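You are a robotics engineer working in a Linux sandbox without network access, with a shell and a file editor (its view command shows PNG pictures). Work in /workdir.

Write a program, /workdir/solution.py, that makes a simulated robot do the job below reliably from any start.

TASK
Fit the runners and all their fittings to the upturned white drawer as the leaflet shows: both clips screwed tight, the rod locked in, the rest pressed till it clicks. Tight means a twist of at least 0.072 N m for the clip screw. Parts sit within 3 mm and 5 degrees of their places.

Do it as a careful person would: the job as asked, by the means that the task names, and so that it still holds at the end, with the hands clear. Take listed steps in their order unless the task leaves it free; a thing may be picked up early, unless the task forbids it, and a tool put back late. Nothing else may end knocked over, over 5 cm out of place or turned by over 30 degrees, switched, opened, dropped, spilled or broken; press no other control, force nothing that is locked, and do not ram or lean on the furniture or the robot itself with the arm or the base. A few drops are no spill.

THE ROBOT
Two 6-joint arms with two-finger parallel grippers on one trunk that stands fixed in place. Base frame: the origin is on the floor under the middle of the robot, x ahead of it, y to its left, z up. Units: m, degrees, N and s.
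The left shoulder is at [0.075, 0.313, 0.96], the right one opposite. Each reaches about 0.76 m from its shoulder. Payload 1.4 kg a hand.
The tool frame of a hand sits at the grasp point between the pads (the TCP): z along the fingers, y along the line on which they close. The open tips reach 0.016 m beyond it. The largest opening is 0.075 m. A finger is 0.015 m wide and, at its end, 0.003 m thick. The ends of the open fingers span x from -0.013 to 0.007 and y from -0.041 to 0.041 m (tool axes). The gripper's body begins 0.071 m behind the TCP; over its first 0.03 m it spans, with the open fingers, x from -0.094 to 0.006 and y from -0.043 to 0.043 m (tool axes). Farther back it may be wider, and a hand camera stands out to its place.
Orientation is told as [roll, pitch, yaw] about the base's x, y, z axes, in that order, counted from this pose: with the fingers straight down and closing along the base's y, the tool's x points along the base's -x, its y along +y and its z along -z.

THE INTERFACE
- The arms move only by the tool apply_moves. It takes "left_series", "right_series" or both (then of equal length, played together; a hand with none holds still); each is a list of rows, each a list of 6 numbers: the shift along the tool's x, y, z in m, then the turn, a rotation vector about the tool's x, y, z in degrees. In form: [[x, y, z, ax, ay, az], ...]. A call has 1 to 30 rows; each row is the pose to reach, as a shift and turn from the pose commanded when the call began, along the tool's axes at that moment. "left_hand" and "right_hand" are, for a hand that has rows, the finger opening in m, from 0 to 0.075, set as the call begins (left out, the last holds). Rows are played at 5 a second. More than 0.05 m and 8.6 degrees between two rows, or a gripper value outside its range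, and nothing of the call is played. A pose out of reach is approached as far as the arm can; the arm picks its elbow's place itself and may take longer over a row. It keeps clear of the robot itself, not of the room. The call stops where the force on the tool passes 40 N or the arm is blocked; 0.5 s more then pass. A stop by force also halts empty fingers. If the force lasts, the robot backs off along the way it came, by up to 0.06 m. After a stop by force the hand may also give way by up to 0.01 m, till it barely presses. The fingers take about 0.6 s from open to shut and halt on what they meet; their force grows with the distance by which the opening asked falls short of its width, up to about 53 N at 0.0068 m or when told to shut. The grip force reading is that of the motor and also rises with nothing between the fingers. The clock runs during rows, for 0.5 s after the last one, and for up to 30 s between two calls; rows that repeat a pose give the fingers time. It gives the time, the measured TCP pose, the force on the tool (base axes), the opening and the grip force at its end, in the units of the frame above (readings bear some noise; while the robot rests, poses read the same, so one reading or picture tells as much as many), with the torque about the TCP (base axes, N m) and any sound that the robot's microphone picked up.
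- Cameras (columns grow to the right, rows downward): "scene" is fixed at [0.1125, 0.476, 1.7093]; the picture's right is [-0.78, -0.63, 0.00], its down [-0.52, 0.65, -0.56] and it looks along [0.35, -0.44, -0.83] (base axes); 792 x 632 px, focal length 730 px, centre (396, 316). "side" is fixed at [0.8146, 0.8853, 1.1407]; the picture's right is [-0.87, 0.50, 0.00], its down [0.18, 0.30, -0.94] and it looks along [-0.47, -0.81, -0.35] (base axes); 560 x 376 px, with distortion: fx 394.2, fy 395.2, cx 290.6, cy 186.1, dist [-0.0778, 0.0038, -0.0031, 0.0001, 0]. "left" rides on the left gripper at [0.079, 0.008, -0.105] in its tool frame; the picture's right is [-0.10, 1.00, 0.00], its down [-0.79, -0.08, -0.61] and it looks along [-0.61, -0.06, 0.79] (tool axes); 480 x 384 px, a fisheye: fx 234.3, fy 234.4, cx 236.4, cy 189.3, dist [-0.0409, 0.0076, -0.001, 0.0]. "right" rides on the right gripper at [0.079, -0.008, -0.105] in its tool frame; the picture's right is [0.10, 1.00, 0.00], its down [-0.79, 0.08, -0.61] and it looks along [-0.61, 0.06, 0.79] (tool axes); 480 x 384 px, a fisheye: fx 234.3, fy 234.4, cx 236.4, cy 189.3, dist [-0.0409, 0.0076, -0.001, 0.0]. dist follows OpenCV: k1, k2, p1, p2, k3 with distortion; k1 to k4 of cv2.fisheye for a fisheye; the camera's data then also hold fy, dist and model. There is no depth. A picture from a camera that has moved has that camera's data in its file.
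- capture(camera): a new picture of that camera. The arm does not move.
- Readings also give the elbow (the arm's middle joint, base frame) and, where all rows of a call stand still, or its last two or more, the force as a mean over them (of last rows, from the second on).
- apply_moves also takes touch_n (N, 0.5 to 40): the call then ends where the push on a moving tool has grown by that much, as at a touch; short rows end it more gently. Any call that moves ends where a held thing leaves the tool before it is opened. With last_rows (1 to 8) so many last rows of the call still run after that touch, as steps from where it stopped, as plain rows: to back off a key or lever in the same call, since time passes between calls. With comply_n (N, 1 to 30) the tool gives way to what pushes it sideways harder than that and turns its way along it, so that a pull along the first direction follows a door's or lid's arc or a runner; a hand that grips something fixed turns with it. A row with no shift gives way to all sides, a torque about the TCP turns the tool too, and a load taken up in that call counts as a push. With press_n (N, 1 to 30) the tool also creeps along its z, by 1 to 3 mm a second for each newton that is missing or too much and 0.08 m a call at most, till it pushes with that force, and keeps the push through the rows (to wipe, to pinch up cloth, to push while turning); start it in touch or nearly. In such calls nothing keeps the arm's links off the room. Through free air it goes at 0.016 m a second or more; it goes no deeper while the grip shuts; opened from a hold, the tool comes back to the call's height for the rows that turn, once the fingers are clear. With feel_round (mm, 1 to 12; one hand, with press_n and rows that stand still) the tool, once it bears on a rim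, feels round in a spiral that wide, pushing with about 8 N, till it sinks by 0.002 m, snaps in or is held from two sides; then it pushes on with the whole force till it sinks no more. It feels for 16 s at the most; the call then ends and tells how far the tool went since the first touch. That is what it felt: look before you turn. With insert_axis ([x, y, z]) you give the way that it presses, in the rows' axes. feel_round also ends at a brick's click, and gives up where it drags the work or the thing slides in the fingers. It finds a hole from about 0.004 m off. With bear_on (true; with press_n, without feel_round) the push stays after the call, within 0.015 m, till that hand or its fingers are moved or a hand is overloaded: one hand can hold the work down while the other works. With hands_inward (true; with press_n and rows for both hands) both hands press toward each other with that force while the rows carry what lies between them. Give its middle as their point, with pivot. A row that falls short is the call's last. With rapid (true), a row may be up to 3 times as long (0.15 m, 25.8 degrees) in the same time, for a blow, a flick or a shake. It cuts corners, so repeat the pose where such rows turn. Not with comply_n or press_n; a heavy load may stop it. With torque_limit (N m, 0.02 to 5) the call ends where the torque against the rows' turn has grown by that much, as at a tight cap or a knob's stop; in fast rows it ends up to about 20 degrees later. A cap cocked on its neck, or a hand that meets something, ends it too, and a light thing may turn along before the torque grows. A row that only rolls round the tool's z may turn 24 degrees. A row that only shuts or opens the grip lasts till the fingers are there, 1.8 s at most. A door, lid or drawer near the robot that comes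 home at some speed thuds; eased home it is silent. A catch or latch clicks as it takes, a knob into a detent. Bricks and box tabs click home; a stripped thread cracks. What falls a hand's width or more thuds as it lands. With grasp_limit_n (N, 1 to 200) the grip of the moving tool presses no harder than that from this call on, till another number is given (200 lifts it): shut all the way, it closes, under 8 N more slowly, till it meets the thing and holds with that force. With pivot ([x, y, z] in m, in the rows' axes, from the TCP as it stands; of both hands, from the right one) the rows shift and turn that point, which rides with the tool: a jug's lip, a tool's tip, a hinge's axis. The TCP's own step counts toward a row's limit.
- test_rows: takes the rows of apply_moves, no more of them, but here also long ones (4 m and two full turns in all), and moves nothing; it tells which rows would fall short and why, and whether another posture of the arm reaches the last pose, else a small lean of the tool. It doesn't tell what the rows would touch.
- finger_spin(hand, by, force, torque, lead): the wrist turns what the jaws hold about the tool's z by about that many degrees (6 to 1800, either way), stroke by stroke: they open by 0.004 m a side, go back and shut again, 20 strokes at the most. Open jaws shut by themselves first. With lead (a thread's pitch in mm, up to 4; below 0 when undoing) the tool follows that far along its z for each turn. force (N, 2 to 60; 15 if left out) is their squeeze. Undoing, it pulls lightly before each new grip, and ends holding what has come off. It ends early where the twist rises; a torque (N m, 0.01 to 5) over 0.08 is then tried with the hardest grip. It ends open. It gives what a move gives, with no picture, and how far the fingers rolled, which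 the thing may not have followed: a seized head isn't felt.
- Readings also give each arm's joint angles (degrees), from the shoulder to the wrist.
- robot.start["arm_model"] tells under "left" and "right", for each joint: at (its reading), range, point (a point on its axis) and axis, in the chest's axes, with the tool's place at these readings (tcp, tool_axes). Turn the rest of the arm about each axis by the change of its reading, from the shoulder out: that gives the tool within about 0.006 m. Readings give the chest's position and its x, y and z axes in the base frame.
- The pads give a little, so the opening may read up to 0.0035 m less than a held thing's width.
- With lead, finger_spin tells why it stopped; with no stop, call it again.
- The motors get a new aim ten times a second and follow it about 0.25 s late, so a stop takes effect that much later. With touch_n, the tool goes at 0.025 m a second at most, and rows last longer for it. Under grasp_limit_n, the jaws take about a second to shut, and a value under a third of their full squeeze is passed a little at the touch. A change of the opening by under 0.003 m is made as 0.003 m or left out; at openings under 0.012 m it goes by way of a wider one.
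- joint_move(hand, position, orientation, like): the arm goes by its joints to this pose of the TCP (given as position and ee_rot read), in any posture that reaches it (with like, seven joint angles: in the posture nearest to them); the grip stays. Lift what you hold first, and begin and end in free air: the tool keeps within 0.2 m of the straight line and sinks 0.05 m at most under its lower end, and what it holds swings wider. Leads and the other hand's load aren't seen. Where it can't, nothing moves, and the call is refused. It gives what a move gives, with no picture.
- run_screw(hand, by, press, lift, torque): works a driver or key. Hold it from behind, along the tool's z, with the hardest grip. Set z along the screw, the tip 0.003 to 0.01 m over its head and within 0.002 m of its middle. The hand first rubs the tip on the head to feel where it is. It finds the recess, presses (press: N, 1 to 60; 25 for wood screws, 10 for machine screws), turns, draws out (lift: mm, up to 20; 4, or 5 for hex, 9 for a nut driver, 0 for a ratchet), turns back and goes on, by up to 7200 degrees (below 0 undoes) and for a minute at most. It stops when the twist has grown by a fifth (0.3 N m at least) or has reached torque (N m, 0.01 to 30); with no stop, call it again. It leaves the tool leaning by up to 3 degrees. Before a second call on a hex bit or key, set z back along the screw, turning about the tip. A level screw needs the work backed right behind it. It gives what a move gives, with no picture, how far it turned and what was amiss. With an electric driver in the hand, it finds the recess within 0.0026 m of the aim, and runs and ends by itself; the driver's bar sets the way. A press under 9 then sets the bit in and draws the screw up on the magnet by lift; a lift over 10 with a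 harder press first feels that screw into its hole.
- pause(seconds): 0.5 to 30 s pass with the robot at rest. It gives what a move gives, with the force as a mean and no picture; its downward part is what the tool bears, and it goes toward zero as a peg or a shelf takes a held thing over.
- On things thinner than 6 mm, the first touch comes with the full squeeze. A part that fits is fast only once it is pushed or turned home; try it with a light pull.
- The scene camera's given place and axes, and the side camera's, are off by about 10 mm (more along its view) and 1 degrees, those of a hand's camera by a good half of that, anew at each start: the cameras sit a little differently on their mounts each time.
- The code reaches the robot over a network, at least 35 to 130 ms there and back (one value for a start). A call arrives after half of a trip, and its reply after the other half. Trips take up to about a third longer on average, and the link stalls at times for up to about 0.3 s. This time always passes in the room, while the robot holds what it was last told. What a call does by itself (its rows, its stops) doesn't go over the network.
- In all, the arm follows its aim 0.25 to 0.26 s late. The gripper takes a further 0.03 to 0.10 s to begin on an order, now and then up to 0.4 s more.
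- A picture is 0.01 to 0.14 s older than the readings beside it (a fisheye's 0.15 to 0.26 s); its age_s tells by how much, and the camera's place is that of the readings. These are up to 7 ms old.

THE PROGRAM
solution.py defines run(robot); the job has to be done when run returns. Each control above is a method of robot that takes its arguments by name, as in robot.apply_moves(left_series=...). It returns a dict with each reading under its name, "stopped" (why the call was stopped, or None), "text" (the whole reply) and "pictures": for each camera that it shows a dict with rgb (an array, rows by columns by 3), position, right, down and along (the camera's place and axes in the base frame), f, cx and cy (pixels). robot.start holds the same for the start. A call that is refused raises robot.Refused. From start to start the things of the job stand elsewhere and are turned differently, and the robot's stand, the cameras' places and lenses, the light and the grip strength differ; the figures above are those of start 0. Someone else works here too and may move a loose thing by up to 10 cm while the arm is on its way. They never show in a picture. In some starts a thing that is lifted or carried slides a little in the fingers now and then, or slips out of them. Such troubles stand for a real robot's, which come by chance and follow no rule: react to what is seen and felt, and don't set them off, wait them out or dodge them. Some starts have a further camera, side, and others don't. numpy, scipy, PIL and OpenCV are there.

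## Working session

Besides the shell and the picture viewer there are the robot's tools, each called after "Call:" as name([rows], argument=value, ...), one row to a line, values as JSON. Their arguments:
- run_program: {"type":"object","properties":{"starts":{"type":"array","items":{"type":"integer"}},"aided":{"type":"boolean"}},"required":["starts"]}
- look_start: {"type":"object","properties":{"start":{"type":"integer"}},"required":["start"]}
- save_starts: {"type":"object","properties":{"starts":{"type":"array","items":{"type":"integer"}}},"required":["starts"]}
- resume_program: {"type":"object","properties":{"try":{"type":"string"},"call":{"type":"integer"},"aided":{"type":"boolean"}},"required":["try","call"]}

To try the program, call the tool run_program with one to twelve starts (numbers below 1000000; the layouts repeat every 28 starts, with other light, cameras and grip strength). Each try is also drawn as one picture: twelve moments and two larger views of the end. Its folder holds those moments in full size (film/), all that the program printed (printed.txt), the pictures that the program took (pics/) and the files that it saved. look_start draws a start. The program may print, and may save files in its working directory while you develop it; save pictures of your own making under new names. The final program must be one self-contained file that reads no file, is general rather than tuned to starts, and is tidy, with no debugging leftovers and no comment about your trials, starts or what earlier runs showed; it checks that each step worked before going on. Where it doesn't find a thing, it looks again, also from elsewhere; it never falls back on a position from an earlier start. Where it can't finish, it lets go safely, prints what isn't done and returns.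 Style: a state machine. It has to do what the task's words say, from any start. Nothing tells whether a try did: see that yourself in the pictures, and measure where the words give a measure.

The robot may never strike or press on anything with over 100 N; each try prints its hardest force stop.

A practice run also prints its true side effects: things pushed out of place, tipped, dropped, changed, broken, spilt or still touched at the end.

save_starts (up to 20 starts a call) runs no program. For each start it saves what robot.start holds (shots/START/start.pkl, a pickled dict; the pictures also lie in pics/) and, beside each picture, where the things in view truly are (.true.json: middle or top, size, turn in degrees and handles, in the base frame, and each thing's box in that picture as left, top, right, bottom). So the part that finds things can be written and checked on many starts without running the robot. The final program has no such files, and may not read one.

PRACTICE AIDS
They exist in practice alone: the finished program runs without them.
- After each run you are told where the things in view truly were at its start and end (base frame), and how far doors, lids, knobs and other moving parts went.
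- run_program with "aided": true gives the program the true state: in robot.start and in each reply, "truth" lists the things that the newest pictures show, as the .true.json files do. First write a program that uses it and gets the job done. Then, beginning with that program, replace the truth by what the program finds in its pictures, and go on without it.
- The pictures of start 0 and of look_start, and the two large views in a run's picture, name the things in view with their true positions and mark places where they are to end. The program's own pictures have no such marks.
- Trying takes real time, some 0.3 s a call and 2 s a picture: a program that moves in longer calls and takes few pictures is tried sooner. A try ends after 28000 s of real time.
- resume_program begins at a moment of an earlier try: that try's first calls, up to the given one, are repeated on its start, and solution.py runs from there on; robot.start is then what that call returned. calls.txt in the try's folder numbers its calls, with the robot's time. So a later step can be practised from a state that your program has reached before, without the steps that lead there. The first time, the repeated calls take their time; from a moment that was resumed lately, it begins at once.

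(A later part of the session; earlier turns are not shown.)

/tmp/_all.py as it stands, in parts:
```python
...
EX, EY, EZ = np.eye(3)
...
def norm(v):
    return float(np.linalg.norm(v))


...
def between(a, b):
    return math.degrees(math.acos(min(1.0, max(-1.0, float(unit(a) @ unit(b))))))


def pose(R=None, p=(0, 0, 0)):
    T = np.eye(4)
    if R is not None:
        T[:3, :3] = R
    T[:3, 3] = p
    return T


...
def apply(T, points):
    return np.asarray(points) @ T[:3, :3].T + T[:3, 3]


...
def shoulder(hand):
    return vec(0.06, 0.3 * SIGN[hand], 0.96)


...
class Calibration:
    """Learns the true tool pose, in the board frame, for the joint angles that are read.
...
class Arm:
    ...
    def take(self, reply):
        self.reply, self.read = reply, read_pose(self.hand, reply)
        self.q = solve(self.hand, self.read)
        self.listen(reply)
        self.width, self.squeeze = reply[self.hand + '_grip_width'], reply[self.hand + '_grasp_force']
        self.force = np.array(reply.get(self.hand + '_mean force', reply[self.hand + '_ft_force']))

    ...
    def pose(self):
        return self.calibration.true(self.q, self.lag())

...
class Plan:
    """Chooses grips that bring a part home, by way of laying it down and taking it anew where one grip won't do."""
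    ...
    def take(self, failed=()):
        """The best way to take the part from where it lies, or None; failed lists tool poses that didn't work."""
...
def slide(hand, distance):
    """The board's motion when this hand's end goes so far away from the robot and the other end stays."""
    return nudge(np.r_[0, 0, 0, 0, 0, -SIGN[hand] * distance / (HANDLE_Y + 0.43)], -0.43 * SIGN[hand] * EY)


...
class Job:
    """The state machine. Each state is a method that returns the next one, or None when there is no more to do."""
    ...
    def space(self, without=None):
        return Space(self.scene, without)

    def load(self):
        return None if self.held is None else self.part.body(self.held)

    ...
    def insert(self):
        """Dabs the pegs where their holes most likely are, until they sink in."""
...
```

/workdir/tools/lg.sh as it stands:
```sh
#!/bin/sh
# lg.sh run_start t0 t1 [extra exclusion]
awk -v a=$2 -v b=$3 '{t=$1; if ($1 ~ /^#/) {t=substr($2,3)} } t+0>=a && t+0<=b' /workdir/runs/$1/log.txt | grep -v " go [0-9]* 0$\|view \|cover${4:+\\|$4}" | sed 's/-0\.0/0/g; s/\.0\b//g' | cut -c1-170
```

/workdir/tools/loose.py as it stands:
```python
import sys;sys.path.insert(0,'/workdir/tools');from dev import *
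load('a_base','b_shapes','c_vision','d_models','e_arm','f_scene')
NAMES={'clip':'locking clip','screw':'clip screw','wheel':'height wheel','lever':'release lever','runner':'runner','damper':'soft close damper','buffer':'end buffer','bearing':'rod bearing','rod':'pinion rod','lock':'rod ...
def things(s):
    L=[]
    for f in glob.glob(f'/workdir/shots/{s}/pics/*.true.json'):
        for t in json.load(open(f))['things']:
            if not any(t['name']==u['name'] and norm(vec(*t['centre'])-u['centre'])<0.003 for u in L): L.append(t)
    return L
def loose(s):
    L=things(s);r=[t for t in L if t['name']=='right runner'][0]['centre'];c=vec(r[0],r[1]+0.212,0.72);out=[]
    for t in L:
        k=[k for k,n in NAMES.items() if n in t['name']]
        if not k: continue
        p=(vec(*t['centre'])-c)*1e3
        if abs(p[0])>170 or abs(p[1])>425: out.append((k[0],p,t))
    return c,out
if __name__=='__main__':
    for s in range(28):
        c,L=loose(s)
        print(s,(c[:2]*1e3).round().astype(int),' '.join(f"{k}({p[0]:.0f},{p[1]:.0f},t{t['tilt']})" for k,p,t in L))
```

```bash
cd /workdir && for d in $(ls -d runs/0[23]*_start* ); do s=${d##*start}; l=$((s%28)); if [ $l = 7 -o $l = 21 ]; then echo $d L$l; python tools/brief.py $d | grep "bearing\|rod\|lock" | tail -12 | cut -c1-150; fi; done 2>/dev/null | tail -90; grep -v "  view\| reach \|anchor\| go " runs/035_start469/log.txt | sed -n '/345 == left bearing/,$p' | cut -c1-200 | head -40
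```

```text
runs/030_start287 L7
  299 +20  right bearing:  ?
  319 +20  left bearing:  ?
  339 +15  right lock:  ?
  354 +111 right bearing:  LNk ? LRg_
  465 +57  left bearing:  LND
  544 +11  right bearing:  ?
  555 +18  left bearing:  ?
  573 +14  right lock:  ?
  587 +105 left bearing:  LNk ? LRD!
  715 +11  right bearing:  ?
  726 +22  left bearing:  ?
  748 +140 right lock:  ?DDD
runs/030_start301 L21
runs/031_start371 L7
 1768 +71  right bearing:  LND ?
 1839 +24  left bearing:  ?
 1863 +14  right lock:  ?
 1877 +217 right bearing:  LN ? LN ? LN ? LNk ? LRg_ Ltg.4pPc
 2094 +85  left bearing:  LND ?
 2179 +17  right lock:  ?
 2196 +128 left bearing:  LNk ? LND ?
 2324 +16  right lock:  ?
 2340 +218 left bearing:  LNk ? LR ? LRk ? Ltg_ Ltg.pPc
 2558 +202 rod:  Stg.20pc
 2760 +210 right lock:  Lt ? LN ? LNk ? Ltg_ Ltg.p4c =tgPc
 2970 +167 left lock:  Stg.PcDDD
runs/033_start413 L21
 1752 +19  right lock:  ?
 1911 +29  left bearing:  ?
 1940 +23  right lock:  ?
 2228 +17  left bearing:  ?
 2245 +19  right lock:  ?
 2389 +16  left bearing:  ?
 2405 +18  right lock:  ?
 2481 +16  left bearing:  ?
 2497 +18  right lock:  ?
 2808 +49  right bearing:  Ltg.pPc
 2857 +60  left bearing:  Ltg..pPc
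 2917 +426 rod:  Stg.28_D4
runs/035_start455 L7
  364 +30  right lock:  ?
  394 +68  right bearing:  LND ?
  462 +20  left bearing:  ?
  482 +14  right lock:  ?
  496 +80  right bearing:  LND ?
  576 +22  left bearing:  ?
  598 +16  right lock:  ?
  614 +73  right bearing:  LND ?
  687 +20  left bearing:  ?
  707 +19  right lock:  ?
  726 +266 right bearing:  LN ? LN ? LN ? LN ? LN ? LN ? LN ? LN ? LN ? LN ? LN#
  992 +242 left bearing:  LND ? LNk ?DDD
runs/035_start469 L21
  244 +101 right bearing:  Ltg_ Ltg..pppPc
  345 +772 left bearing:  LRg_ LRg_ LRg_ LRg_ LRg_ LRg_ LRg_ LRg_ LRg_ LRg_ LRg_ LRg_ LRg_ LRg_ LRg_ LRg_ LRg_ LRg_ LRg_ LRg_ LRg_ LRg_
runs/035_start483 L7
  501 +16  left bearing:  ?
  517 +17  right lock:  ?
  534 +100 right bearing:  LRg_ Ltg..pPc
  634 +71  left bearing:  LND ?
  705 +20  right lock:  ?
  725 +73  left bearing:  LND ?
  798 +15  right lock:  ?
  813 +65  left bearing:  LND ?
  878 +22  right lock:  ?
  900 +128 left bearing:  LND! LND! LND ?
 1028 +14  right lock:  ?
 1042 +245 left bearing:  LN ? LN ? LN ? LN ?D4
runs/035_start497 L21
  268 +105 right bearing:  Ltg_ Ltg.pppPc
  373 +740 left bearing:  LRg_ LRg_ LRg_ LRg_ LRg_ LRg_ LRg_ LRg_ LRg_ LRg_ LRg_ LRg_ LRg_ LRg_ LRg_ LRg_ LRg_ LRg_ LRg_ LRg_ LRg_
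  345 == left bearing loose 0 #160 [-19.1 448.7 10.7] tilt 90
  345 take L 2.5/84.0 w35 o49 lean0f cz0.0 tip [-2.3 -8.4 13.6] c [0.7 0.0 0.7] ROUGH
  354 cover 1773 1710
  354 hover 0.74 0.96 [-0.1 0.2 -0.2 0.1 0.2 0.3] tilt 90/90 ERR[-0.2 -0.2 -0.4]
  364 shut 0.0341 0.03519 59.8
  364 held 0.58 0.58 157 [-0.4 -0.1 0.2 -0.1 -0.6 0.0] tilt 90/90 ERR[-0.1 0.2 -0.6]
  367 leave (0 lean1f cz0.0 [-105.4 222.0 28.8] tilt 90)
  370 held 0.73 0.73 168 [0.1 -0.0 -0.0 -0.0 0.3 0.2] tilt 90/90 ERR[-0.6 0.4 -0.4]
  380 laid [-108.6 229.4 28.8] TRUE([-109.0 228.0 29.0] -1 90)
  388 sighting ((left bearing 0.8)) 0.1 tilt 90/90 ERR[-0.2 0.6 0.1]
  388 == left bearing loose 1 #179 [-109.2 228.6 29.1] tilt 90
  388 take L 2.5/84.0 w36 o50 lean5c cz0.1 tip [0.9 -5.8 10.4] c [0.8 0.1 0.6] ROUGH
  396 cover 1924 1764
  396 hover 0.69 0.92 [0.1 -0.3 0.0 1.0 -0.3 -0.8] tilt 90/90 ERR[0.0 0.4 0.2]
  406 shut 0.0345 0.03577 59.8
  406 held 0.51 0.51 178 [-0.2 -0.2 -0.2 -0.2 -0.7 -0.1] tilt 89/89 ERR[0.4 0.3 0.4]
  408 leave (0 lean5c cz0.1 [-110.0 220.8 28.8] tilt 90)
  411 held 0.63 0.63 180 [0.0 -0.0 0.0 -0.4 0.3 -0.0] tilt 90/90 ERR[-0.0 -0.3 0.2]
  422 laid [-107.6 229.3 29.4] TRUE([-108.0 229.0 29.0] -29 90)
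  429 sighting ((left bearing 0.79)) 0.08 tilt 91/90 ERR[0.1 0.4 0.1]
  429 == left bearing loose 2 #197 [-107.9 229.4 29.1] tilt 91
  429 take L 2.6/84.1 w35 o49 lean10c cz0.0 tip [0.4 -5.6 10.7] c [0.8 0.0 0.6] ROUGH
  436 cover 1901 1843
  436 hover 0.71 0.97 [0.5 -0.0 -0.2 0.6 -0.4 0.7] tilt 90/90 ERR[0.5 0.4 -0.0]
  444 shut 0.0345 0.03548 59.7
  444 held 0.48 0.48 178 [0.0 -0.2 -0.2 -0.2 -0.2 0.2] tilt 90/90 ERR[-0.1 0.0 0.1]
  447 leave (0 lean10c cz0.0 [-114.6 238.0 28.8] tilt 90)
  453 held 0.37 0.37 174 [0.0 -0.0 -0.0 -0.1 0.3 0.2] tilt 91/91 ERR[-0.8 -0.5 0.1]
  465 laid [-110.8 233.0 28.9] TRUE([-111.0 233.0 29.0] 25 90)
  475 sighting ((left bearing 0.77)) 0.07 tilt 90/90 ERR[0.0 -0.2 0.1]
  475 == left bearing loose 3 #214 [-111.0 232.8 29.1] tilt 90
  475 take L 2.6/84.1 w35 o49 lean5f cz0.0 tip [1.5 -8.5 9.3] c [-0.6 0.0 -0.8] ROUGH
  480 cover 1667 1562
  480 hover 0.71 0.94 [0.4 0.1 -0.2 0.4 -0.6 -0.1] tilt 90/90 ERR[0.4 -0.2 -0.2]
  486 shut 0.0337 0.03459 60
  486 held 0.57 0.57 154 [-1.0 -0.1 -0.1 -0.4 -1.2 0.4] tilt 91/90 ERR[0.1 0.7 -0.3]
  489 leave (0 lean6f cz0.0 [-114.6 238.0 28.8] tilt 90)
  490 held 0.63 0.63 154 [-0.0 -0.0 -0.0 -0.3 0.1 0.4] tilt 90/89 ERR[-0.5 0.1 -0.8]
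  501 laid [-110.5 232.7 29.0] TRUE([-111.0 231.0 29.0] 24 90)
  505 sighting ((left bearing 0.76)) 0.08 tilt 90/90 ERR[-0.0 0.1 -0.1]
```

```bash
cd /workdir && grep -v "  view\| reach \|anchor\| go \| pull " runs/035_start455/log.txt | sed -n '/236 == right bearing/,$p' | cut -c1-170 | head -120
```

```text
  236 == right bearing loose 0 #117 [193.2 -365.0 10.2] tilt 89
  236 take NONE
  236 == right lock loose 0 #117 [185.9 -300.1 11.4] tilt 48
  236 take NONE
  236 == right bearing loose 0 #117 [193.2 -365.0 10.2] tilt 89
  236 take NONE
  245 drag right -0.055 lean40c cz0.0 [-83.7 -395.0 31.2]
  317 moved [0.3 -1.3 -0.6] (TRUE [0.0 -1.8 -0.2]) corr [2.4 -0.6 0.0 0.0 0.0 0.3]
  317 == right bearing lost 0 #163 [193.2 -365.0 10.2] tilt 89
  330 sighting ((right bearing 0.31) (right bearing 0.28)) 0.01 tilt 36
  334 sighting ((right bearing 0.22) (right bearing 0.2)) 0.01 tilt 36
  334 spot [197.4 -364.2 7.0] -1.1 None
  343 sighting ((right bearing 0.77)) 0.18 tilt 90
  343 spot [197.4 -364.2 7.0] -1.1 right bearing
  343 == left bearing lost 0 #178 [195.0 182.4 11.0] tilt 90
  364 sighting ((left bearing 0.84)) 0.13 tilt 90/90 ERR[-0.2 0.7 0.2]
  364 spot [197.2 180.7 7.0] -1 left bearing
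  364 == right lock lost 0 #186 [185.9 -300.1 11.4] tilt 48
  384 sighting ((right lock 0.56)) 0.02 tilt 43
  390 sighting ((right lock 0.55)) 0.02 tilt 38
  394 sighting ((right lock 0.57)) 0.07 tilt 1
  394 spot [190.5 -296.4 7.0] -1.1 right lock
  394 == right bearing loose 1 #198 [212.2 -415.7 10.2] tilt 90
  394 take NONE
  394 drag right -0.055 lean40c cz0.0 [-83.7 -395.0 31.2]
   #218 t=424 apply_moves {'heard': 'thud, thud, thud, thud'}
   #221 t=427 apply_moves {'heard': 'thud'}
  443 moved [-3.2 -51.7 -0.5] (TRUE [-3.5 -52.4 -0.2]) corr [1.1 -0.9 0.0 0.0 0.0 0.3]
  443 == right bearing lost 1 #232 [212.2 -415.7 10.2] tilt 90
  455 sighting ((right bearing 0.8)) 0.05 tilt 90
  459 sighting ((right bearing 0.78)) 0.04 tilt 90
  462 sighting ((right bearing 0.8)) 0.06 tilt 90
  462 spot [265.9 -401.1 7.0] -1.1 right bearing
  462 == left bearing lost 1 #242 [195.3 183.4 11.2] tilt 90
  482 sighting ((left bearing 0.85)) 0.1 tilt 90/90 ERR[0.1 -0.0 0.1]
  482 spot [215.6 198.2 7.0] -1 left bearing
  482 == right lock lost 1 #250 [188.9 -299.2 8.0] tilt 1
  496 sighting ((right lock 0.75)) 0.17 tilt 1
  496 spot [234.2 -284.2 7.0] -0.7 right lock
  496 == right bearing loose 2 #257 [263.8 -400.5 10.2] tilt 90
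  496 take NONE
  496 drag right -0.055 lean40c cz0.0 [-83.7 -395.0 31.2]
   #283 t=531 apply_moves {'right hand out of reach, approached as far as the arm can': "row 1 (row 1: the arm would meet the robot's body; short by 0.004 m and 0.0 degre
   #284 t=532 apply_moves {'right hand out of reach, approached as far as the arm can': "row 1 (row 1: the arm would meet the robot's body; short by 0.003 m and 0.0 degre
   #285 t=533 apply_moves {'right hand out of reach, approached as far as the arm can': "row 1 (row 1: the arm would meet the robot's body; short by 0.005 m and 1.0 degre
   #286 t=534 apply_moves {'right hand out of reach, approached as far as the arm can': "row 1 (row 1: the arm would meet the robot's body; short by 0.004 m and 0.0 degre
   #287 t=534 apply_moves {'right hand out of reach, approached as far as the arm can': "row 1 (row 1: the arm would meet the robot's body; short by 0.005 m and 1.0 degre
   #288 t=535 apply_moves {'right hand out of reach, approached as far as the arm can': "row 1 (row 1: the arm would meet the robot's body; short by 0.004 m and 1.0 degre
   #289 t=536 apply_moves {'right hand out of reach, approached as far as the arm can': "row 1 (row 1: the arm would meet the robot's body; short by 0.009 m and 2.0 degre
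   #290 t=537 apply_moves {'right hand out of reach, approached as far as the arm can': "row 1 (row 1: the arm would meet the robot's body; short by 0.008 m and 2.0 degre
  552 moved [-4.6 -100.5 -0.3] (TRUE [-5.3 -101.8 0.2]) corr [2.3 -2.0 0.0 0.0 0.0 0.2]
  552 == right bearing lost 2 #299 [263.8 -400.5 10.2] tilt 90
  564 sighting ((right bearing 0.84)) 0.02 tilt 90
  568 sighting ((right bearing 0.84)) 0.05 tilt 91
  576 sighting ((right bearing 0.79)) 0.05 tilt 90
  576 spot [313.4 -381.6 7.0] -1 right bearing
  576 == left bearing lost 2 #313 [211.3 195.7 11.1] tilt 90
  598 sighting ((left bearing 0.81)) 0.12 tilt 90/90 ERR[-0.3 0.8 0.5]
  598 spot [228.6 211.8 7.0] -0.9 left bearing
  598 == right lock lost 2 #324 [233.4 -284.5 7.1] tilt 1
  614 sighting ((right lock 0.76)) 0.18 tilt 1
  614 spot [277.2 -266.7 7.0] -0.7 right lock
  614 == right bearing loose 3 #331 [312.7 -381.1 10.4] tilt 90
  614 take NONE
  614 drag right -0.02948 lean40c cz0.0 [-53.7 -395.0 31.2]
  663 moved [-4.1 -125.1 -3.1] (TRUE [-6.1 -126.5 -1.8]) corr [3.0 -4.4 0.0 0.0 0.0 0.1]
  663 == right bearing lost 3 #363 [312.7 -381.1 10.4] tilt 90
  675 sighting ((right bearing 0.8)) 0.01 tilt 89
  679 sighting ((right bearing 0.81)) 0.03 tilt 90
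  687 sighting ((right bearing 0.8)) 0.05 tilt 90
  687 spot [337.9 -366.3 7.0] -1.1 right bearing
  687 == left bearing lost 3 #377 [224.2 211.6 11.5] tilt 90
  707 sighting ((left bearing 0.82)) 0.1 tilt 91/90 ERR[0.3 -0.3 -0.4]
  707 spot [235.0 221.1 7.0] -1 left bearing
  707 == right lock lost 3 #385 [275.8 -266.5 6.8] tilt 1
  726 sighting ((right lock 0.76)) 0.11 tilt 1
  726 spot [297.7 -254.7 7.0] -0.7 right lock
  726 == right bearing loose 4 #392 [336.2 -366.7 10.8] tilt 90
  726 take NONE
  726 == right bearing lost 5 #392 [336.2 -366.7 10.8] tilt 90
  738 sighting ((right bearing 0.84)) 0.04 tilt 89
  744 sighting ((right bearing 0.81)) 0.03 tilt 90
  747 sighting ((right bearing 0.81)) 0.04 tilt 90
  747 spot [337.8 -368.8 7.0] -1.1 right bearing
  747 == right bearing loose 6 #404 [336.8 -366.4 10.8] tilt 90
  747 take NONE
  747 == right bearing lost 7 #404 [336.8 -366.4 10.8] tilt 90
  762 sighting ((right bearing 0.79)) 0.01 tilt 180
  766 sighting ((right bearing 0.8)) 0.03 tilt 89
  774 sighting ((right bearing 0.79)) 0.05 tilt 88
  774 spot [337.5 -367.3 7.0] -1.1 right bearing
  774 == right bearing loose 8 #418 [336.2 -367.4 10.9] tilt 88
  774 take NONE
  774 == right bearing lost 9 #418 [336.2 -367.4 10.9] tilt 88
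  790 sighting ((right bearing 0.73)) 0 tilt 89
  794 sighting ((right bearing 0.77)) 0.03 tilt 89
  802 sighting ((right bearing 0.78)) 0.06 tilt 88
  802 spot [338.6 -365.6 7.0] -1.1 right bearing
  802 == right bearing loose 10 #432 [336.2 -367.0 11.0] tilt 88
  802 take NONE
  802 == right bearing lost 11 #432 [336.2 -367.0 11.0] tilt 88
  818 sighting ((right bearing 0.83)) 0.02 tilt 89
  822 sighting ((right bearing 0.82)) 0.04 tilt 90
  830 sighting ((right bearing 0.81)) 0.05 tilt 90
  830 spot [338.8 -365.7 7.0] -1.1 right bearing
  830 == right bearing loose 12 #446 [336.5 -366.9 10.2] tilt 90
  830 take NONE
  830 == right bearing lost 13 #446 [336.5 -366.9 10.2] tilt 90
  846 sighting ((right bearing 0.81)) 0 tilt 89
  850 sighting ((right bearing 0.83)) 0.04 tilt 90
  858 sighting ((right bearing 0.81)) 0.05 tilt 90
  858 spot [338.5 -366.5 7.0] -1.1 right bearing
  858 == right bearing loose 14 #460 [336.9 -367.1 10.5] tilt 90
  858 take NONE
  858 == right bearing lost 15 #460 [336.9 -367.1 10.5] tilt 90
  873 sighting ((right bearing 0.69)) 0.01 tilt 179
  877 sighting ((right bearing 0.75)) 0.03 tilt 89
  885 sighting ((right bearing 0.76)) 0.04 tilt 89
  885 spot [338.9 -366.4 7.0] -1.1 right bearing
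  885 == right bearing loose 16 #474 [336.2 -367.6 10.8] tilt 89
```

```bash
cd /workdir && grep -v "  view\| reach \|anchor\| go " runs/035_start455/log.txt | sed -n '/245 drag/,/317 moved/p' | cut -c1-170 | awk 'NR<8||NR%6==0'; grep "  view\| reach \| go " runs/035_start455/log.txt | awk '$1>=236 && $1<=262' ; grep -v "  view\| reach \|anchor\| go \| pull \|sighting" runs/035_start483/log.txt | sed -n '/634 == left bearing/,$p' | cut -c1-200 | head -70
```

```text
  245 drag right -0.055 lean40c cz0.0 [-83.7 -395.0 31.2]
  269 pull 6 0.3043 [-2.9 4.6 -6.3] 0.0458
  270 pull 7 0.2782 [-1.4 4.1 -6.9] 0.0458
  271 pull 8 0.2539 [-1.0 2.9 -6.4] 0.0458
  272 pull 9 0.2789 [0.3 4.0 -6.9] 0.0458
  273 pull 10 0.06714 [2.7 2.7 -7.2] 0.0458
  274 pull 11 -0.2788 [3.1 3.7 -6.9] 0.0458
  280 pull 16 -2.68 [12.2 -0.2 -0.6] 0.0458
  317 moved [0.3 -1.3 -0.6] (TRUE [0.0 -1.8 -0.2]) corr [2.4 -0.6 0.0 0.0 0.0 0.3]
  236   view 40 #117 0.71 [-1.5 -0.3 -0.7 0.1 0.1 -0.1]
  236 go 1 0
  245 go 1 0
  248   view 41 #120 0.63 [0.2 -0.8 0.1 0.1 -0.0 -0.1]
  634 == left bearing loose 2 #312 [238.1 149.8 11.1] tilt 89
  634 take NONE
  640 drag left -0.055 lean40c cz0.0 [-63.7 395.0 34.7]
  689 moved [-58.4 -93.6 2.7] (TRUE [-54.2 -93.9 1.2]) corr [0.6 -2.0 0.0 0.0 0.0 -0.3]
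  689 == left bearing lost 2 #348 [238.1 149.8 11.1] tilt 89
  705 spot [276.5 134.9 7.0] -0.9 left bearing
  705 == right lock lost 2 #355 [266.9 -272.9 8.0] tilt 28
  725 spot [278.8 -285.8 7.0] -1.2 right lock
  725 == left bearing loose 3 #362 [273.0 136.5 10.9] tilt 90
  725 take NONE
  732 drag left -0.055 lean40c cz0.0 [-63.7 395.0 34.7]
  783 moved [-107.8 -94.6 4.5] (TRUE [-102.4 -97.1 2.6]) corr [2.5 1.4 0.0 0.0 0.0 -0.2]
  783 == left bearing lost 3 #399 [273.0 136.5 10.9] tilt 90
  798 spot [310.0 119.4 7.0] -1 left bearing
  798 == right lock lost 3 #408 [276.6 -286.4 8.4] tilt 28
  813 spot [287.4 -303.6 7.0] -1 right lock
  813 == left bearing loose 4 #415 [306.1 117.9 11.6] tilt 90
  813 take NONE
  820 drag left -0.02222 lean35c cz0.0 [56.8 395.0 34.8]
  862 moved [-130.1 -97.0 5.2] (TRUE [-123.7 -98.1 4.5]) corr [0.4 1.1 0.0 0.0 0.0 -0.2]
  862 == left bearing lost 4 #445 [306.1 117.9 11.6] tilt 90
  878 spot [323.4 107.5 7.0] -1 left bearing
  878 == right lock lost 4 #452 [285.7 -302.8 7.2] tilt 28
  900 spot [290.7 -312.9 7.0] -1 right lock
  900 == left bearing loose 5 #461 [319.5 108.4 10.1] tilt 91
  900 take NONE
  900 drag right -0.03304 lean40c cz0.0 [-83.7 -395.0 31.2]
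   #464 t=911 apply_moves {'stopped': 'stopped in row 13 (right hand): the force on the tool passed its limit at 40 N (the readings are from after the stop); the commanded pose is now the measured one
  911 TROUBLE drag Trouble() (drag reach)
  926 == left bearing loose 5 #471 [319.5 108.4 10.1] tilt 91
  926 take NONE
  926 drag right -0.03304 lean40c cz0.0 [-83.7 -395.0 31.2]
   #474 t=933 apply_moves {'stopped': 'stopped in row 13 (right hand): the force on the tool passed its limit at 40 N (the readings are from after the stop); the commanded pose is now the measured one
  933 TROUBLE drag Trouble() (drag reach)
  947 == left bearing loose 5 #481 [319.5 108.4 10.1] tilt 91
  947 take NONE
  947 drag right -0.03304 lean40c cz0.0 [-83.7 -395.0 31.2]
  990 moved [-132.1 -127.3 4.6] (TRUE [-124.9 -128.8 2.7]) corr [1.5 -0.2 -0.0 0.0 0.0 0.3]
  990 == left bearing lost 5 #511 [319.5 108.4 10.1] tilt 91
 1028 spot [334.3 122.7 7.0] -1 left bearing
 1028 == right lock lost 5 #527 [289.7 -313.8 7.4] tilt 27
 1042 spot [318.4 -301.5 7.0] -1 right lock
 1042 == left bearing loose 6 #534 [332.8 119.0 10.2] tilt 90
 1042 take NONE
 1042 == left bearing lost 7 #534 [332.8 119.0 10.2] tilt 90
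 1064 spot [334.7 118.4 7.0] -1 left bearing
 1064 == left bearing loose 8 #542 [330.8 118.5 10.7] tilt 91
 1064 take NONE
 1064 == left bearing lost 9 #542 [330.8 118.5 10.7] tilt 91
 1080 spot [335.7 123.2 7.0] -0.9 left bearing
 1080 == left bearing loose 10 #549 [331.3 120.2 10.7] tilt 91
 1080 take NONE
 1080 == left bearing lost 11 #549 [331.3 120.2 10.7] tilt 91
 1096 spot [333.5 119.1 7.0] -0.9 left bearing
 1096 == left bearing loose 12 #556 [331.5 118.8 10.6] tilt 90
 1096 take NONE
 1096 == left bearing lost 13 #556 [331.5 118.8 10.6] tilt 90
 1112 spot [335.8 122.0 7.0] -0.9 left bearing
 1112 TIME
 1112 drag left 0.07 lean20f cz0.0 [-56.7 395.0 33.6]
 1154 moved [-57.4 -123.5 3.3] (TRUE [-51.5 -124.6 1.5]) corr [1.5 0.2 -0.0 0.0 0.0 -0.1]
 1158 drag right 0.07 lean15f cz0.0 [-77.2 -395.0 30.0]
 1193 moved [-49.7 -60.3 4.9] (TRUE [-46.6 -61.3 3.6]) corr [1.1 3.1 -0.0 0.0 0.0 -0.6]
 1193 drag right 0.06028 lean5f cz0.0 [-78.4 -395.0 29.7]
 1233 moved [-43.4 10.9 2.4] (TRUE [-41.5 10.2 1.0]) corr [2.4 -3.7 0.0 0.0 0.0 -0.1]
 1237 drag left 0.04342 lean10f cz0.0 [-57.8 395.0 33.4]
 1283 moved [-6.9 14.3 7.1] (TRUE [-5.1 11.9 6.1]) corr [0.2 3.9 -0.0 0.0 0.0 0.2]
 1287 END sim 1287 calls 673 real 1517 cpu 103 rss 292 apply_moves 1250 capture 159
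```

```bash
cd /workdir && cat tools/t_rake.py; python tools/loose.py 2>/dev/null | head -40
```

```text
"""Plans rake strokes for the hard parts."""
import sys;sys.path.insert(0,'/workdir/tools');from t_far import *
hard={(2,'buffer',1),(13,'damper',1),(10,'wheel',-1),(11,'buffer',-1),(14,'screw',-1),(22,'buffer',-1),(22,'wheel',-1),(27,'buffer',-1),(21,'buffer',1)}
half=int(sys.argv[1]);kind='runner'
for far in (False,True):
  for s,arm0,p,q,t in cases(half,far):
   if (s,p.kind.name,np.sign(q[0])) not in hard or abs(q[0])<170: continue
   for hand in (p.hand,'left' if p.hand=='right' else 'right')[:1+(q[0]<0)]:
    arm=FakeArm(hand,inv(arm0.calibration.base))
    for o in scene.parts:
        if o.kind.name not in('clip','screw','lever','wheel'): o.state,o.T='slot',o.slot
    lay_out(p,q,t['tilt'],0);rake=scene.part(kind,hand);out=[];t0=time.time()
    for n in range(3):
        crowded=Space(ground,scene.landmarks(rake)+scene.surroundings(rake)[1:]);p.state='lost';sp=Space(ground,scene.landmarks(rake)+scene.surroundings(rake)[1:]);p.state='loose'
        st=Stroke(p,[]);k=Plan(arm,rake,crowded).take_for(lambda held:st.plan(arm,rake,held,sp,crowded)[0])
        if k is None: out.append('NONE');break
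        c,poses=st.plan(arm,rake,k.held,sp,crowded);L=norm((poses[-1]-poses[0])[:3,3]);ax=(poses[0]@k.held)[:3,0]
        out.append(f"[{k.strain:.1f}+{c:.1f} {att(k.tool)} x{inv(k.held)[0,3]*1e3:.0f} z{poses[0][:3,2].round(1)} ax{(ax*-np.sign(ax[2])).round(1)} {L*1e3:.0f}/{st.length*1e3:.0f}]")
        p.T=shifted(p.T,st.way*(L-0.009))
        if not st.along_edge: break
    print(s,p.name,q[:2].round(),hand,*out,flush=True)
0 [503  55] lever(197,185,t90) buffer(188,348,t91) bearing(198,95,t90) buffer(193,-338,t91)
1 [503 -65] lever(189,196,t90) wheel(50,446,t90) buffer(-187,274,t91) lever(184,-308,t90) buffer(187,-152,t91)
2 [453 -15] lever(-23,452,t90) buffer(-107,447,t91) bearing(76,451,t90) lock(198,344,t0) wheel(8,-453,t90) buffer(186,-95,t91)
3 [ 503 -115] clip(181,160,t36) wheel(-67,439,t38) buffer(189,337,t91) bearing(67,442,t113) buffer(-89,-445,t180) damper(189,-389,t90)
4 [ 353 -115] buffer(65,444,t91) bearing(191,232,t90) buffer(-146,-445,t145)
5 [453  35] wheel(216,375,t180) buffer(-79,444,t91) damper(192,298,t90) wheel(-184,-367,t42) buffer(187,-383,t91)
6 [503 -15] buffer(-136,441,t91) bearing(-190,409,t90) wheel(188,-174,t0) buffer(207,-308,t91)
7 [553 -65] wheel(-185,402,t38) bearing(195,182,t90) buffer(-186,-264,t91)
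8 [553 -15] wheel(-50,442,t38) buffer(26,444,t50) lock(192,259,t25) wheel(-185,-362,t38) buffer(-129,-443,t91)
9 [353  35] lever(197,256,t167) wheel(-165,440,t38) buffer(185,290,t91) wheel(-75,-438,t60) buffer(-53,-447,t91)
10 [453 -65] lock(43,444,t8) wheel(-188,-144,t90) buffer(-65,-445,t91)
11 [453  85] wheel(204,358,t180) buffer(-190,201,t91) bearing(-106,442,t113) lock(183,211,t51) buffer(192,-377,t180)
12 [ 503 -115] wheel(-183,246,t48) buffer(-184,435,t91) lock(189,276,t43) wheel(-145,-443,t0) buffer(-187,-362,t91)
13 [503 -65] damper(189,73,t90) bearing(-13,442,t113) lock(195,333,t0) lever(-78,-446,t90)
14 [353  85] screw(-185,330,t82) lever(189,285,t90) wheel(-183,383,t53) buffer(-47,461,t91) buffer(186,-278,t91)
15 [353 -15] wheel(-75,446,t90) runner(208,367,t90) buffer(21,-442,t91)
16 [ 403 -115] wheel(-143,443,t90) buffer(32,457,t91) wheel(216,-275,t180) buffer(-193,-359,t91)
17 [ 453 -115] buffer(-165,446,t180) lever(189,-281,t167) wheel(199,-181,t90) buffer(-187,-360,t91)
18 [503  35] wheel(-158,472,t180) buffer(189,389,t91) damper(191,306,t90) lever(196,-367,t90) wheel(10,-439,t46)
19 [453  85] buffer(-25,443,t91) bearing(-66,450,t90) lock(190,363,t0) buffer(24,-443,t91)
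20 [353 -15] clip(181,-305,t34) screw(39,486,t82) lever(-39,448,t90) buffer(61,448,t91) bearing(193,192,t90)
21 [553 -65] wheel(-157,438,t59) buffer(186,193,t91) bearing(-19,449,t90) lever(-137,-440,t90) wheel(-184,-385,t90)
22 [403 -65] wheel(35,445,t90) buffer(-187,322,t91) bearing(194,66,t90) wheel(-185,-267,t38) buffer(-187,-307,t91)
23 [503  35] lever(192,327,t90) buffer(-30,444,t91) wheel(185,-243,t38) buffer(-188,-115,t91)
24 [503  35] buffer(-75,458,t91) bearing(61,455,t90) lever(-191,-352,t90) buffer(-187,-386,t145) damper(193,-243,t90)
25 [453  35] buffer(-78,441,t91) bearing(86,452,t90) wheel(-184,-332,t44)
26 [503  35] wheel(-89,438,t47) buffer(193,312,t91) bearing(45,449,t90) wheel(-183,-371,t48) buffer(206,-279,t91)
27 [403  35] bearing(-163,445,t90) lever(-16,-441,t90) wheel(190,-220,t90) buffer(-190,-257,t91)
```

```bash
cd /workdir && grep " pull \| drag \| moved" runs/035_start455/log.txt | head -48 | cut -c1-100; for f in runs/03[345]_*/log.txt; do awk -v f=$f '/ drag /{h=$3;d=$4;l=$5;m=0} / pull /{m=$3;g=$4} / moved /{print f,h,d,l,"max",m,"got",g}' $f; done | sed 's/runs\///;s/\/log.txt//' | awk '{printf "%s %s %s %s p%s g%.0f | ", substr($1,1,3) substr($1,10), substr($2,1,1), $3, $4, $6, $8; if (NR%4==0) print ""}'
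```

```text
  245 drag right -0.055 lean40c cz0.0 [-83.7 -395.0 31.2]
  269 pull 6 0.3043 [-2.9 4.6 -6.3] 0.0458
  270 pull 7 0.2782 [-1.4 4.1 -6.9] 0.0458
  271 pull 8 0.2539 [-1.0 2.9 -6.4] 0.0458
  272 pull 9 0.2789 [0.3 4.0 -6.9] 0.0458
  273 pull 10 0.06714 [2.7 2.7 -7.2] 0.0458
  274 pull 11 -0.2788 [3.1 3.7 -6.9] 0.0458
  275 pull 12 -0.5467 [3.9 3.9 -6.7] 0.0458
  276 pull 13 -1.063 [5.8 4.3 -2.4] 0.0458
  278 pull 14 -1.367 [7.8 1.7 -0.8] 0.0458
  279 pull 15 -1.674 [9.4 1.3 -0.1] 0.0458
  280 pull 16 -2.68 [12.2 -0.2 -0.6] 0.0458
  281 pull 17 -3.19 [13.2 -1.2 -0.9] 0.0458
  282 pull 18 -3.562 [14.5 -1.2 -0.4] 0.0458
  283 pull 19 -3.958 [15.2 -0.4 -0.5] 0.0458
  284 pull 20 -4.26 [14.7 0.1 -0.3] 0.0458
  285 pull 21 -5.57 [13.8 0.6 -0.6] 0.0458
  317 moved [0.3 -1.3 -0.6] (TRUE [0.0 -1.8 -0.2]) corr [2.4 -0.6 0.0 0.0 0.0 0.3]
  394 drag right -0.055 lean40c cz0.0 [-83.7 -395.0 31.2]
  409 pull 6 0.4496 [3.1 -0.2 -10.1] 0.0458
  410 pull 7 0.3403 [3.5 0.9 -9.0] 0.0458
  411 pull 8 0.165 [6.5 0.7 -9.4] 0.0458
  412 pull 9 0.01841 [8.1 0.0 -9.6] 0.0458
  413 pull 10 -0.07317 [8.9 0.6 -9.6] 0.0458
  414 pull 11 -0.2524 [10.0 0.7 -9.8] 0.0458
  415 pull 12 -0.6971 [12.7 -0.7 -5.4] 0.0458
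  416 pull 13 -1.05 [14.1 -1.2 -4.7] 0.0458
  418 pull 14 -2.048 [14.0 0.2 -4.5] 0.0458
  418 pull 15 -2.652 [14.8 -1.2 -4.1] 0.0458
  420 pull 15 -5.673 [12.6 1.4 -3.2] 0.0458
  421 pull 16 -7.087 [15.7 0.3 -2.7] 0.0458
  422 pull 16 -13.07 [15.5 0.2 -2.7] 0.0458
  423 pull 16 -17.32 [14.7 0.9 -2.3] 0.0458
  424 pull 16 -22.35 [15.9 1.4 -2.9] 0.0458
  425 pull 16 -32.36 [11.8 0.1 -1.0] 0.0458
  426 pull 16 -41.89 [10.9 0.0 -0.9] 0.0458
  427 pull 16 -46.84 [14.0 -1.1 -0.6] 0.0458
  428 pull 16 -53.74 [13.2 0.4 -1.1] 0.0458
  443 moved [-3.2 -51.7 -0.5] (TRUE [-3.5 -52.4 -0.2]) corr [1.1 -0.9 0.0 0.0 0.0 0.3]
  496 drag right -0.055 lean40c cz0.0 [-83.7 -395.0 31.2]
  509 pull 6 0.3973 [3.8 -0.2 -6.7] 0.0458
  510 pull 7 0.2468 [7.1 -1.9 -8.8] 0.0458
  511 pull 8 0.2774 [5.8 0.9 -10.1] 0.0458
  512 pull 9 -0.07207 [8.6 -0.4 -10.0] 0.0458
  513 pull 10 -0.3532 [9.4 -0.4 -10.9] 0.0458
  514 pull 11 -0.5645 [10.5 0.3 -4.6] 0.0458
  516 pull 12 -0.8055 [10.1 0.0 -5.7] 0.0458
  516 pull 13 -0.9704 [11.6 1.0 -6.4] 0.0458
033345 l -0.055 lean20c p15 g-56 | 033345 l 0.05379 lean25f p13 g61 | 033369 r 0.03 lean25f p12 g31 | 033369 r -0.03089 lean40c p17 g-22 | 
033393 l -0.055 lean40c p17 g-56 | 033393 r -0.055 lean40c p17 g-56 | 033393 r -0.055 lean40c p20 g-28 | 033393 r -0.05221 lean40c p18 g-29 | 
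033393 r 0.07 lean25f p13 g84 | 033393 l 0.05643 lean20f p10 g57 | 033395 l -0.055 lean40c p16 g-56 | 033395 l -0.055 lean40c p16 g-55 | 
033395 l -0.02698 lean40c p17 g-34 | 033395 r -0.055 lean40c p19 g-56 | 033395 l 0.07 lean25f p13 g82 | 033395 l 0.05464 lean20f p11 g59 | 
033395 r 0.0406 lean10f p13 g33 | 033405 l -0.055 lean40c p17 g-57 | 033405 l -0.055 lean40c p14 g-54 | 033405 l -0.02535 lean40c p13 g-26 | 
033405 r -0.055 lean40c p17 g-55 | 033405 l 0.07 lean25f p13 g84 | 033405 l 0.05052 lean20f p11 g54 | 033405 r 0.04613 lean20f p12 g55 | 
033406 l 0.03 lean25f p12 g25 | 033406 l 0.01885 lean25f p13 g25 | 033406 l -0.05675 lean40c p18 g-57 | 033413 r 0.0135 lean5f p8 g10 | 
033413 l -0.055 lean40c p17 g-57 | 033413 l -0.055 lean40c p17 g-56 | 033413 l -0.02955 lean40c p17 g-34 | 033413 r -0.055 lean40c p16 g-61 | 
033413 r -0.055 lean40c p16 g-56 | 033413 r -0.01521 lean40c p16 g-16 | 033413 l 0.07 lean20f p12 g67 | 033413 r 0.07 lean15f p12 g62 | 
033413 r 0.06667 lean5f p12 g113 | 033413 l 0.06677 lean5f p13 g71 | 034426 r -0.055 lean40c p19 g-57 | 034426 r 0.05083 lean25f p12 g63 | 
034431 l 0.03 lean10f p11 g33 | 034431 l 0.0139 lean10f p10 g14 | 034431 l -0.04271 lean40c p17 g-43 | 034438 r -0.055 lean40c p18 g-54 | 
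034438 l -0.055 lean40c p19 g-53 | 034438 l -0.055 lean35c p16 g-61 | 034438 l 0.07 lean20f p9 g62 | 034438 r 0.0515 lean20f p12 g46 | 
034438 l 0.04447 lean15f p9 g50 | 034443 l -0.055 lean40c p17 g-59 | 034443 l 0.05386 lean10f p10 g51 | 035455 r -0.055 lean40c p21 g-6 | 
035455 r -0.055 lean40c p16 g-54 | 035455 r -0.055 lean40c p19 g-52 | 035455 r -0.02948 lean40c p17 g-28 | 035455 l -0.055 lean40c p18 g-60 | 
035455 r 0.07 lean15f p12 g79 | 035455 l 0.05267 lean10f p10 g58 | 035455 r 0.04462 lean5f p12 g50 | 035456 l -0.055 lean40c p18 g-56 | 
035456 l -0.055 lean40c p16 g-59 | 035456 l 0.07 lean15f p10 g68 | 035456 l 0.03565 lean5f p8 g32 | 035460 l -0.055 lean40c p15 g-59 | 
035460 l 0.05371 lean20f p11 g46 | 035483 r -0.055 lean40c p17 g-55 | 035483 r -0.055 lean40c p21 g-45 | 035483 l -0.055 lean40c p18 g-53 | 
035483 l -0.055 lean40c p16 g-53 | 035483 l -0.02222 lean35c p16 g-24 | 035483 r -0.03304 lean40c p16 g-34 | 035483 l 0.07 lean20f p10 g72 | 
035483 r 0.07 lean15f p12 g66 | 035483 r 0.06028 lean5f p13 g69 | 035483 l 0.04342 lean10f p8 g38 | 035484 l -0.055 lean40c p17 g-56 | 
035484 l -0.055 lean40c p17 g-55 | 035484 l 0.07 lean15f p10 g75 | 035484 l 0.02521 lean5f p10 g23 | 
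```

```bash
cd /workdir && cat > tools/t_seat.py <<'E'
import sys;sys.path.insert(0,'/workdir/tools');from dev import *
load('a_base','b_shapes','c_vision','d_models','e_arm','f_scene','g_space','i_find','h_grasp','j_job')
def att(T): return f"{between(T[:3,2],-EZ):.0f}{'c' if T[2,0]<-0.05 else 'f'}{T[2,1]:+.1f}"
class R: start=pickle.load(open('/workdir/shots/0/start.pkl','rb'))
job=Job(R)
for bx,by,d in((.503,.055,0),(.503,-.015,0),(.503,-.065,0),(.503,-.115,0),(.503,-.115,-.055),(.553,-.015,0),(.553,-.015,-.055),(.553,-.065,0),(.553,-.065,-.055),(.553,-.065,-.11)):
    board=pose(None,(bx,by,.72))@slide('left',d);print(bx,by,d,end=': ')
    for h,a in job.arms.items(): a.calibration=Calibration(h,board)
    for p in job.scene.parts: p.state,p.T='slot',p.slot
    for p in job.order:
        if p.kind.name in('bearing','lock','rod') or p.kind.name in('damper','runner') and p.hand=='left':
            P=Plan(job.arms[p.hand],p,job.space(p));i=P.onward.argmin();c=P.onward.min();t=P.take()
            D=norm((apply(board,p.seat[:3,3])-shoulder(p.hand))[:2])
            print(f'{p.hand[0]}{p.kind.name[:3]} {D*1e3:.0f} {c:.1f}/{t and round(t.cost,1)}',end=' | ')
        p.state,p.T='home',p.seat
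    print()
E
OMP_NUM_THREADS=1 python tools/t_seat.py
```

```text
0.503 0.055 0: lrun 467 0.2/0.5 | ldam 473 0.1/0.3 | rbea 593 2.1/2.4 | lbea 558 0.8/0.8 | lrod 595 1.0/1.4 | rloc 593 2.7/3.8 | lloc 558 1.1/1.5 | 
0.503 -0.015 0: lrun 491 0.3/0.5 | ldam 497 0.2/0.3 | rbea 568 1.0/0.9 | lbea 578 1.2/1.1 | lrod 627 1.5/1.6 | rloc 568 1.2/1.6 | lloc 578 1.5/1.9 | 
0.503 -0.065 0: lrun 514 0.3/0.5 | ldam 519 0.3/0.3 | rbea 555 0.8/0.8 | lbea 597 2.9/3.2 | lrod 653 1.8/2.0 | rloc 555 1.1/1.4 | lloc 597 3.7/6.0 | 
0.503 -0.115 0: lrun 540 0.7/0.9 | ldam 545 0.7/0.7 | rbea 547 0.6/0.6 | lbea 620 3.5/4.1 | lrod 683 2.6/2.7 | rloc 547 0.9/1.4 | lloc 620 4.7/7.0 | 
0.503 -0.115 -0.055: lrun 511 0.3/0.5 | ldam 515 0.3/0.3 | rbea 526 0.3/0.2 | lbea 586 1.9/2.2 | lrod 656 2.0/2.1 | rloc 526 0.4/1.1 | lloc 586 2.6/4.2 | 
0.553 -0.015 0: lrun 537 0.5/0.7 | ldam 543 0.5/0.8 | rbea 616 3.5/3.9 | lbea 625 3.8/4.2 | lrod 671 2.1/2.5 | rloc 616 4.4/6.7 | lloc 625 4.7/7.0 | 
0.553 -0.015 -0.055: lrun 504 0.3/0.5 | ldam 509 0.3/0.3 | rbea 598 2.2/2.5 | lbea 589 1.7/1.8 | lrod 643 1.7/1.8 | rloc 598 2.8/3.6 | lloc 589 2.2/2.9 | 
0.553 -0.065 0: lrun 558 0.9/1.2 | ldam 563 0.7/0.8 | rbea 604 3.0/3.4 | lbea 643 6.4/9.0 | lrod 695 2.6/2.8 | rloc 604 3.6/6.3 | lloc 643 6.5/13.6 | 
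0.553 -0.065 -0.055: lrun 526 0.4/0.6 | ldam 531 0.3/0.3 | rbea 585 1.5/1.4 | lbea 607 3.1/3.4 | lrod 668 2.5/2.5 | rloc 585 1.8/2.4 | lloc 607 3.9/6.2 | 
0.553 -0.065 -0.11: lrun 496 0.3/0.5 | ldam 501 0.3/0.3 | rbea 565 1.0/0.9 | lbea 573 0.9/0.8 | lrod 642 1.7/1.8 | rloc 565 1.3/1.7 | lloc 573 1.4/1.8 | 
```

```bash
cd /workdir && grep -h "TROUBLE" runs/035_*/log.txt | cut -c1-150; sh tools/lg.sh 035_start460 194 250 | cut -c1-230; echo; sh tools/lg.sh 035_start460 690 800 | cut -c1-230
```

```text
  196 TROUBLE insert Trouble() (insert)
  215 TROUBLE insert Trouble() (insert hover)
  716 TROUBLE withdraw Trouble() (withdraw rise)
  735 TROUBLE recover Trouble() (recover rise)
  911 TROUBLE drag Trouble() (drag reach)
  933 TROUBLE drag Trouble() (drag reach)
  594 TROUBLE grasp Trouble() (grasp rise)
  194 check 0.67 [-0.1 0.1 0 0 0.1 0.1] (snap) TRUE([5 -114 101] -90 0)
  194 == left runner slot 0 #95 [0 212 33.8] tilt 0
  194 take L 0.3/1 w26 o40 lean20c cz0 tip [-23.4 0 17.5] c [0 1 0] 
  201 hover 0.61 0.98 [0 0 -0.1 0 0.1 -0.1] tilt 0/0 ERR[0.1 0 -0.3]
  209 reach 2 [0.1 0.3 -1.3] [-1.3 -0.5 -1.2] [0.4 1.3 1.8 0.1 0.2 0.6]
  211 shut 0.0252 0.026 50.3
  211 held 0.6 0.6 243 [-0.1 -0.1 0.1 0.1 0 0.1] tilt 0/0 ERR[0.2 -0.4 -0.4]
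  213 leave (-1 lean20c cz0 [5 114 85] tilt 0)
   #105 t=215 apply_moves {'stopped': 'stopped in row 5 (left hand): the held thing left the tool; the commanded pose is now the measured one', 'stopped in row 5 (left ha
  215 TROUBLE insert Trouble() (insert hover)
  227 anchor [4 -17.7 5.8 -8 3.3 4.9] 10.74
  235 anchor [-0.4 -0.1 0.4 0 -0.6 -0.3] 0.04951
  235 == left runner lost 2 #115 [0.1 212 33.7] tilt 0
  243 sighting ((left runner 0.82)) 0.15 tilt 20/22 ERR[0.1 -0.4 -1]
  243 spot [-68.5 213 25] -0.9 left runner
  243 == left runner loose 3 #121 [-15.9 211.6 37] tilt 20
  243 take L 2.7/3.5 w26 o35 lean28c cz0.3 tip [-23.4 0 17.5] c [0 1 0] 
  248 hover 0.67 1 [-0.3 0.1 0.5 0.8 0.3 0] tilt 21/22 ERR[-0.1 -0.5 -0.5]

  692 dab [0 0 0] [-0.5 -0.5 2.3 0.3 -0.2 0.1] TRUE([99.2 113.4 132] 94 6)
  692 held 0.25 0.67 56 [-4.5 -0.1 -1.7 -0.1 -40.1 0] tilt 40/6 ERR[0.7 0.4 4.6]
  692 lined [2.2 -0.2 6.2]
   #343 t=697 apply_moves {'stopped': 'stopped in row 16 (left hand): the arm was blocked; the commanded pose is now the measured one', 'stopped in row 16 (left hand)': '
  697 push 17 [-4.9 13.3 12.6 -13.9 -24.9 2.6] [0.1 -0.4 1.1] () [0 0 -10] TRUE([96.1 126.6 136] 94 25)
  697 held 0.31 0.31 72 [0 0 0 0 -0.2 0] tilt 29/25 ERR[0.3 0.9 4.2]
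  707 anchor [4 -20.7 61.3 -35.3 -1.5 -1.2] 10.19
  716 anchor [-0.9 7.5 24 18.7 -6 1.9] 25.19
  716 TROUBLE withdraw Trouble() (withdraw rise)
  727 anchor [1.7 1.9 22.6 3.8 3.8 -1.9] 13.72
  735 anchor [-0.9 -3.3 35.9 3.1 -4.8 3.1] 19.9
  745 anchor [1.9 -4.3 15 -1.8 5.2 -1.5] 5.463
  745 leave (2 lean7f cz0 [-110 230 23] tilt 0)
  750 held 0.29 0.29 71 [0 0 0 0 -0.1 0] tilt 3/46 ERR[3 1.3 2.2]
  761 laid [-111.9 232.4 31.3] TRUE([-122.9 226 26] 121 25)
  765 sighting ((left lock 0.7)) 0 tilt 26/25 ERR[0.5 0.1 -0.6]
  769 sighting ((left lock 0.68)) 0.03 tilt 26/25 ERR[0.5 0.2 -0.8]
  773 sighting ((left lock 0.66)) 0.05 tilt 24/25 ERR[-0.1 0.2 -0.5]
  773 == left lock loose 5 #383 [-123 226.3 25.5] tilt 24
  773 take L 1.2/4.9 w22 o36 lean17c cz0 tip [7.6 0 5.3] c [0 1 0] 
  783 hover 0.44 0.96 [0.2 0.1 -0.4 0 -0.4 -2.2] tilt 24/25 ERR[0.1 0.4 -1]
```

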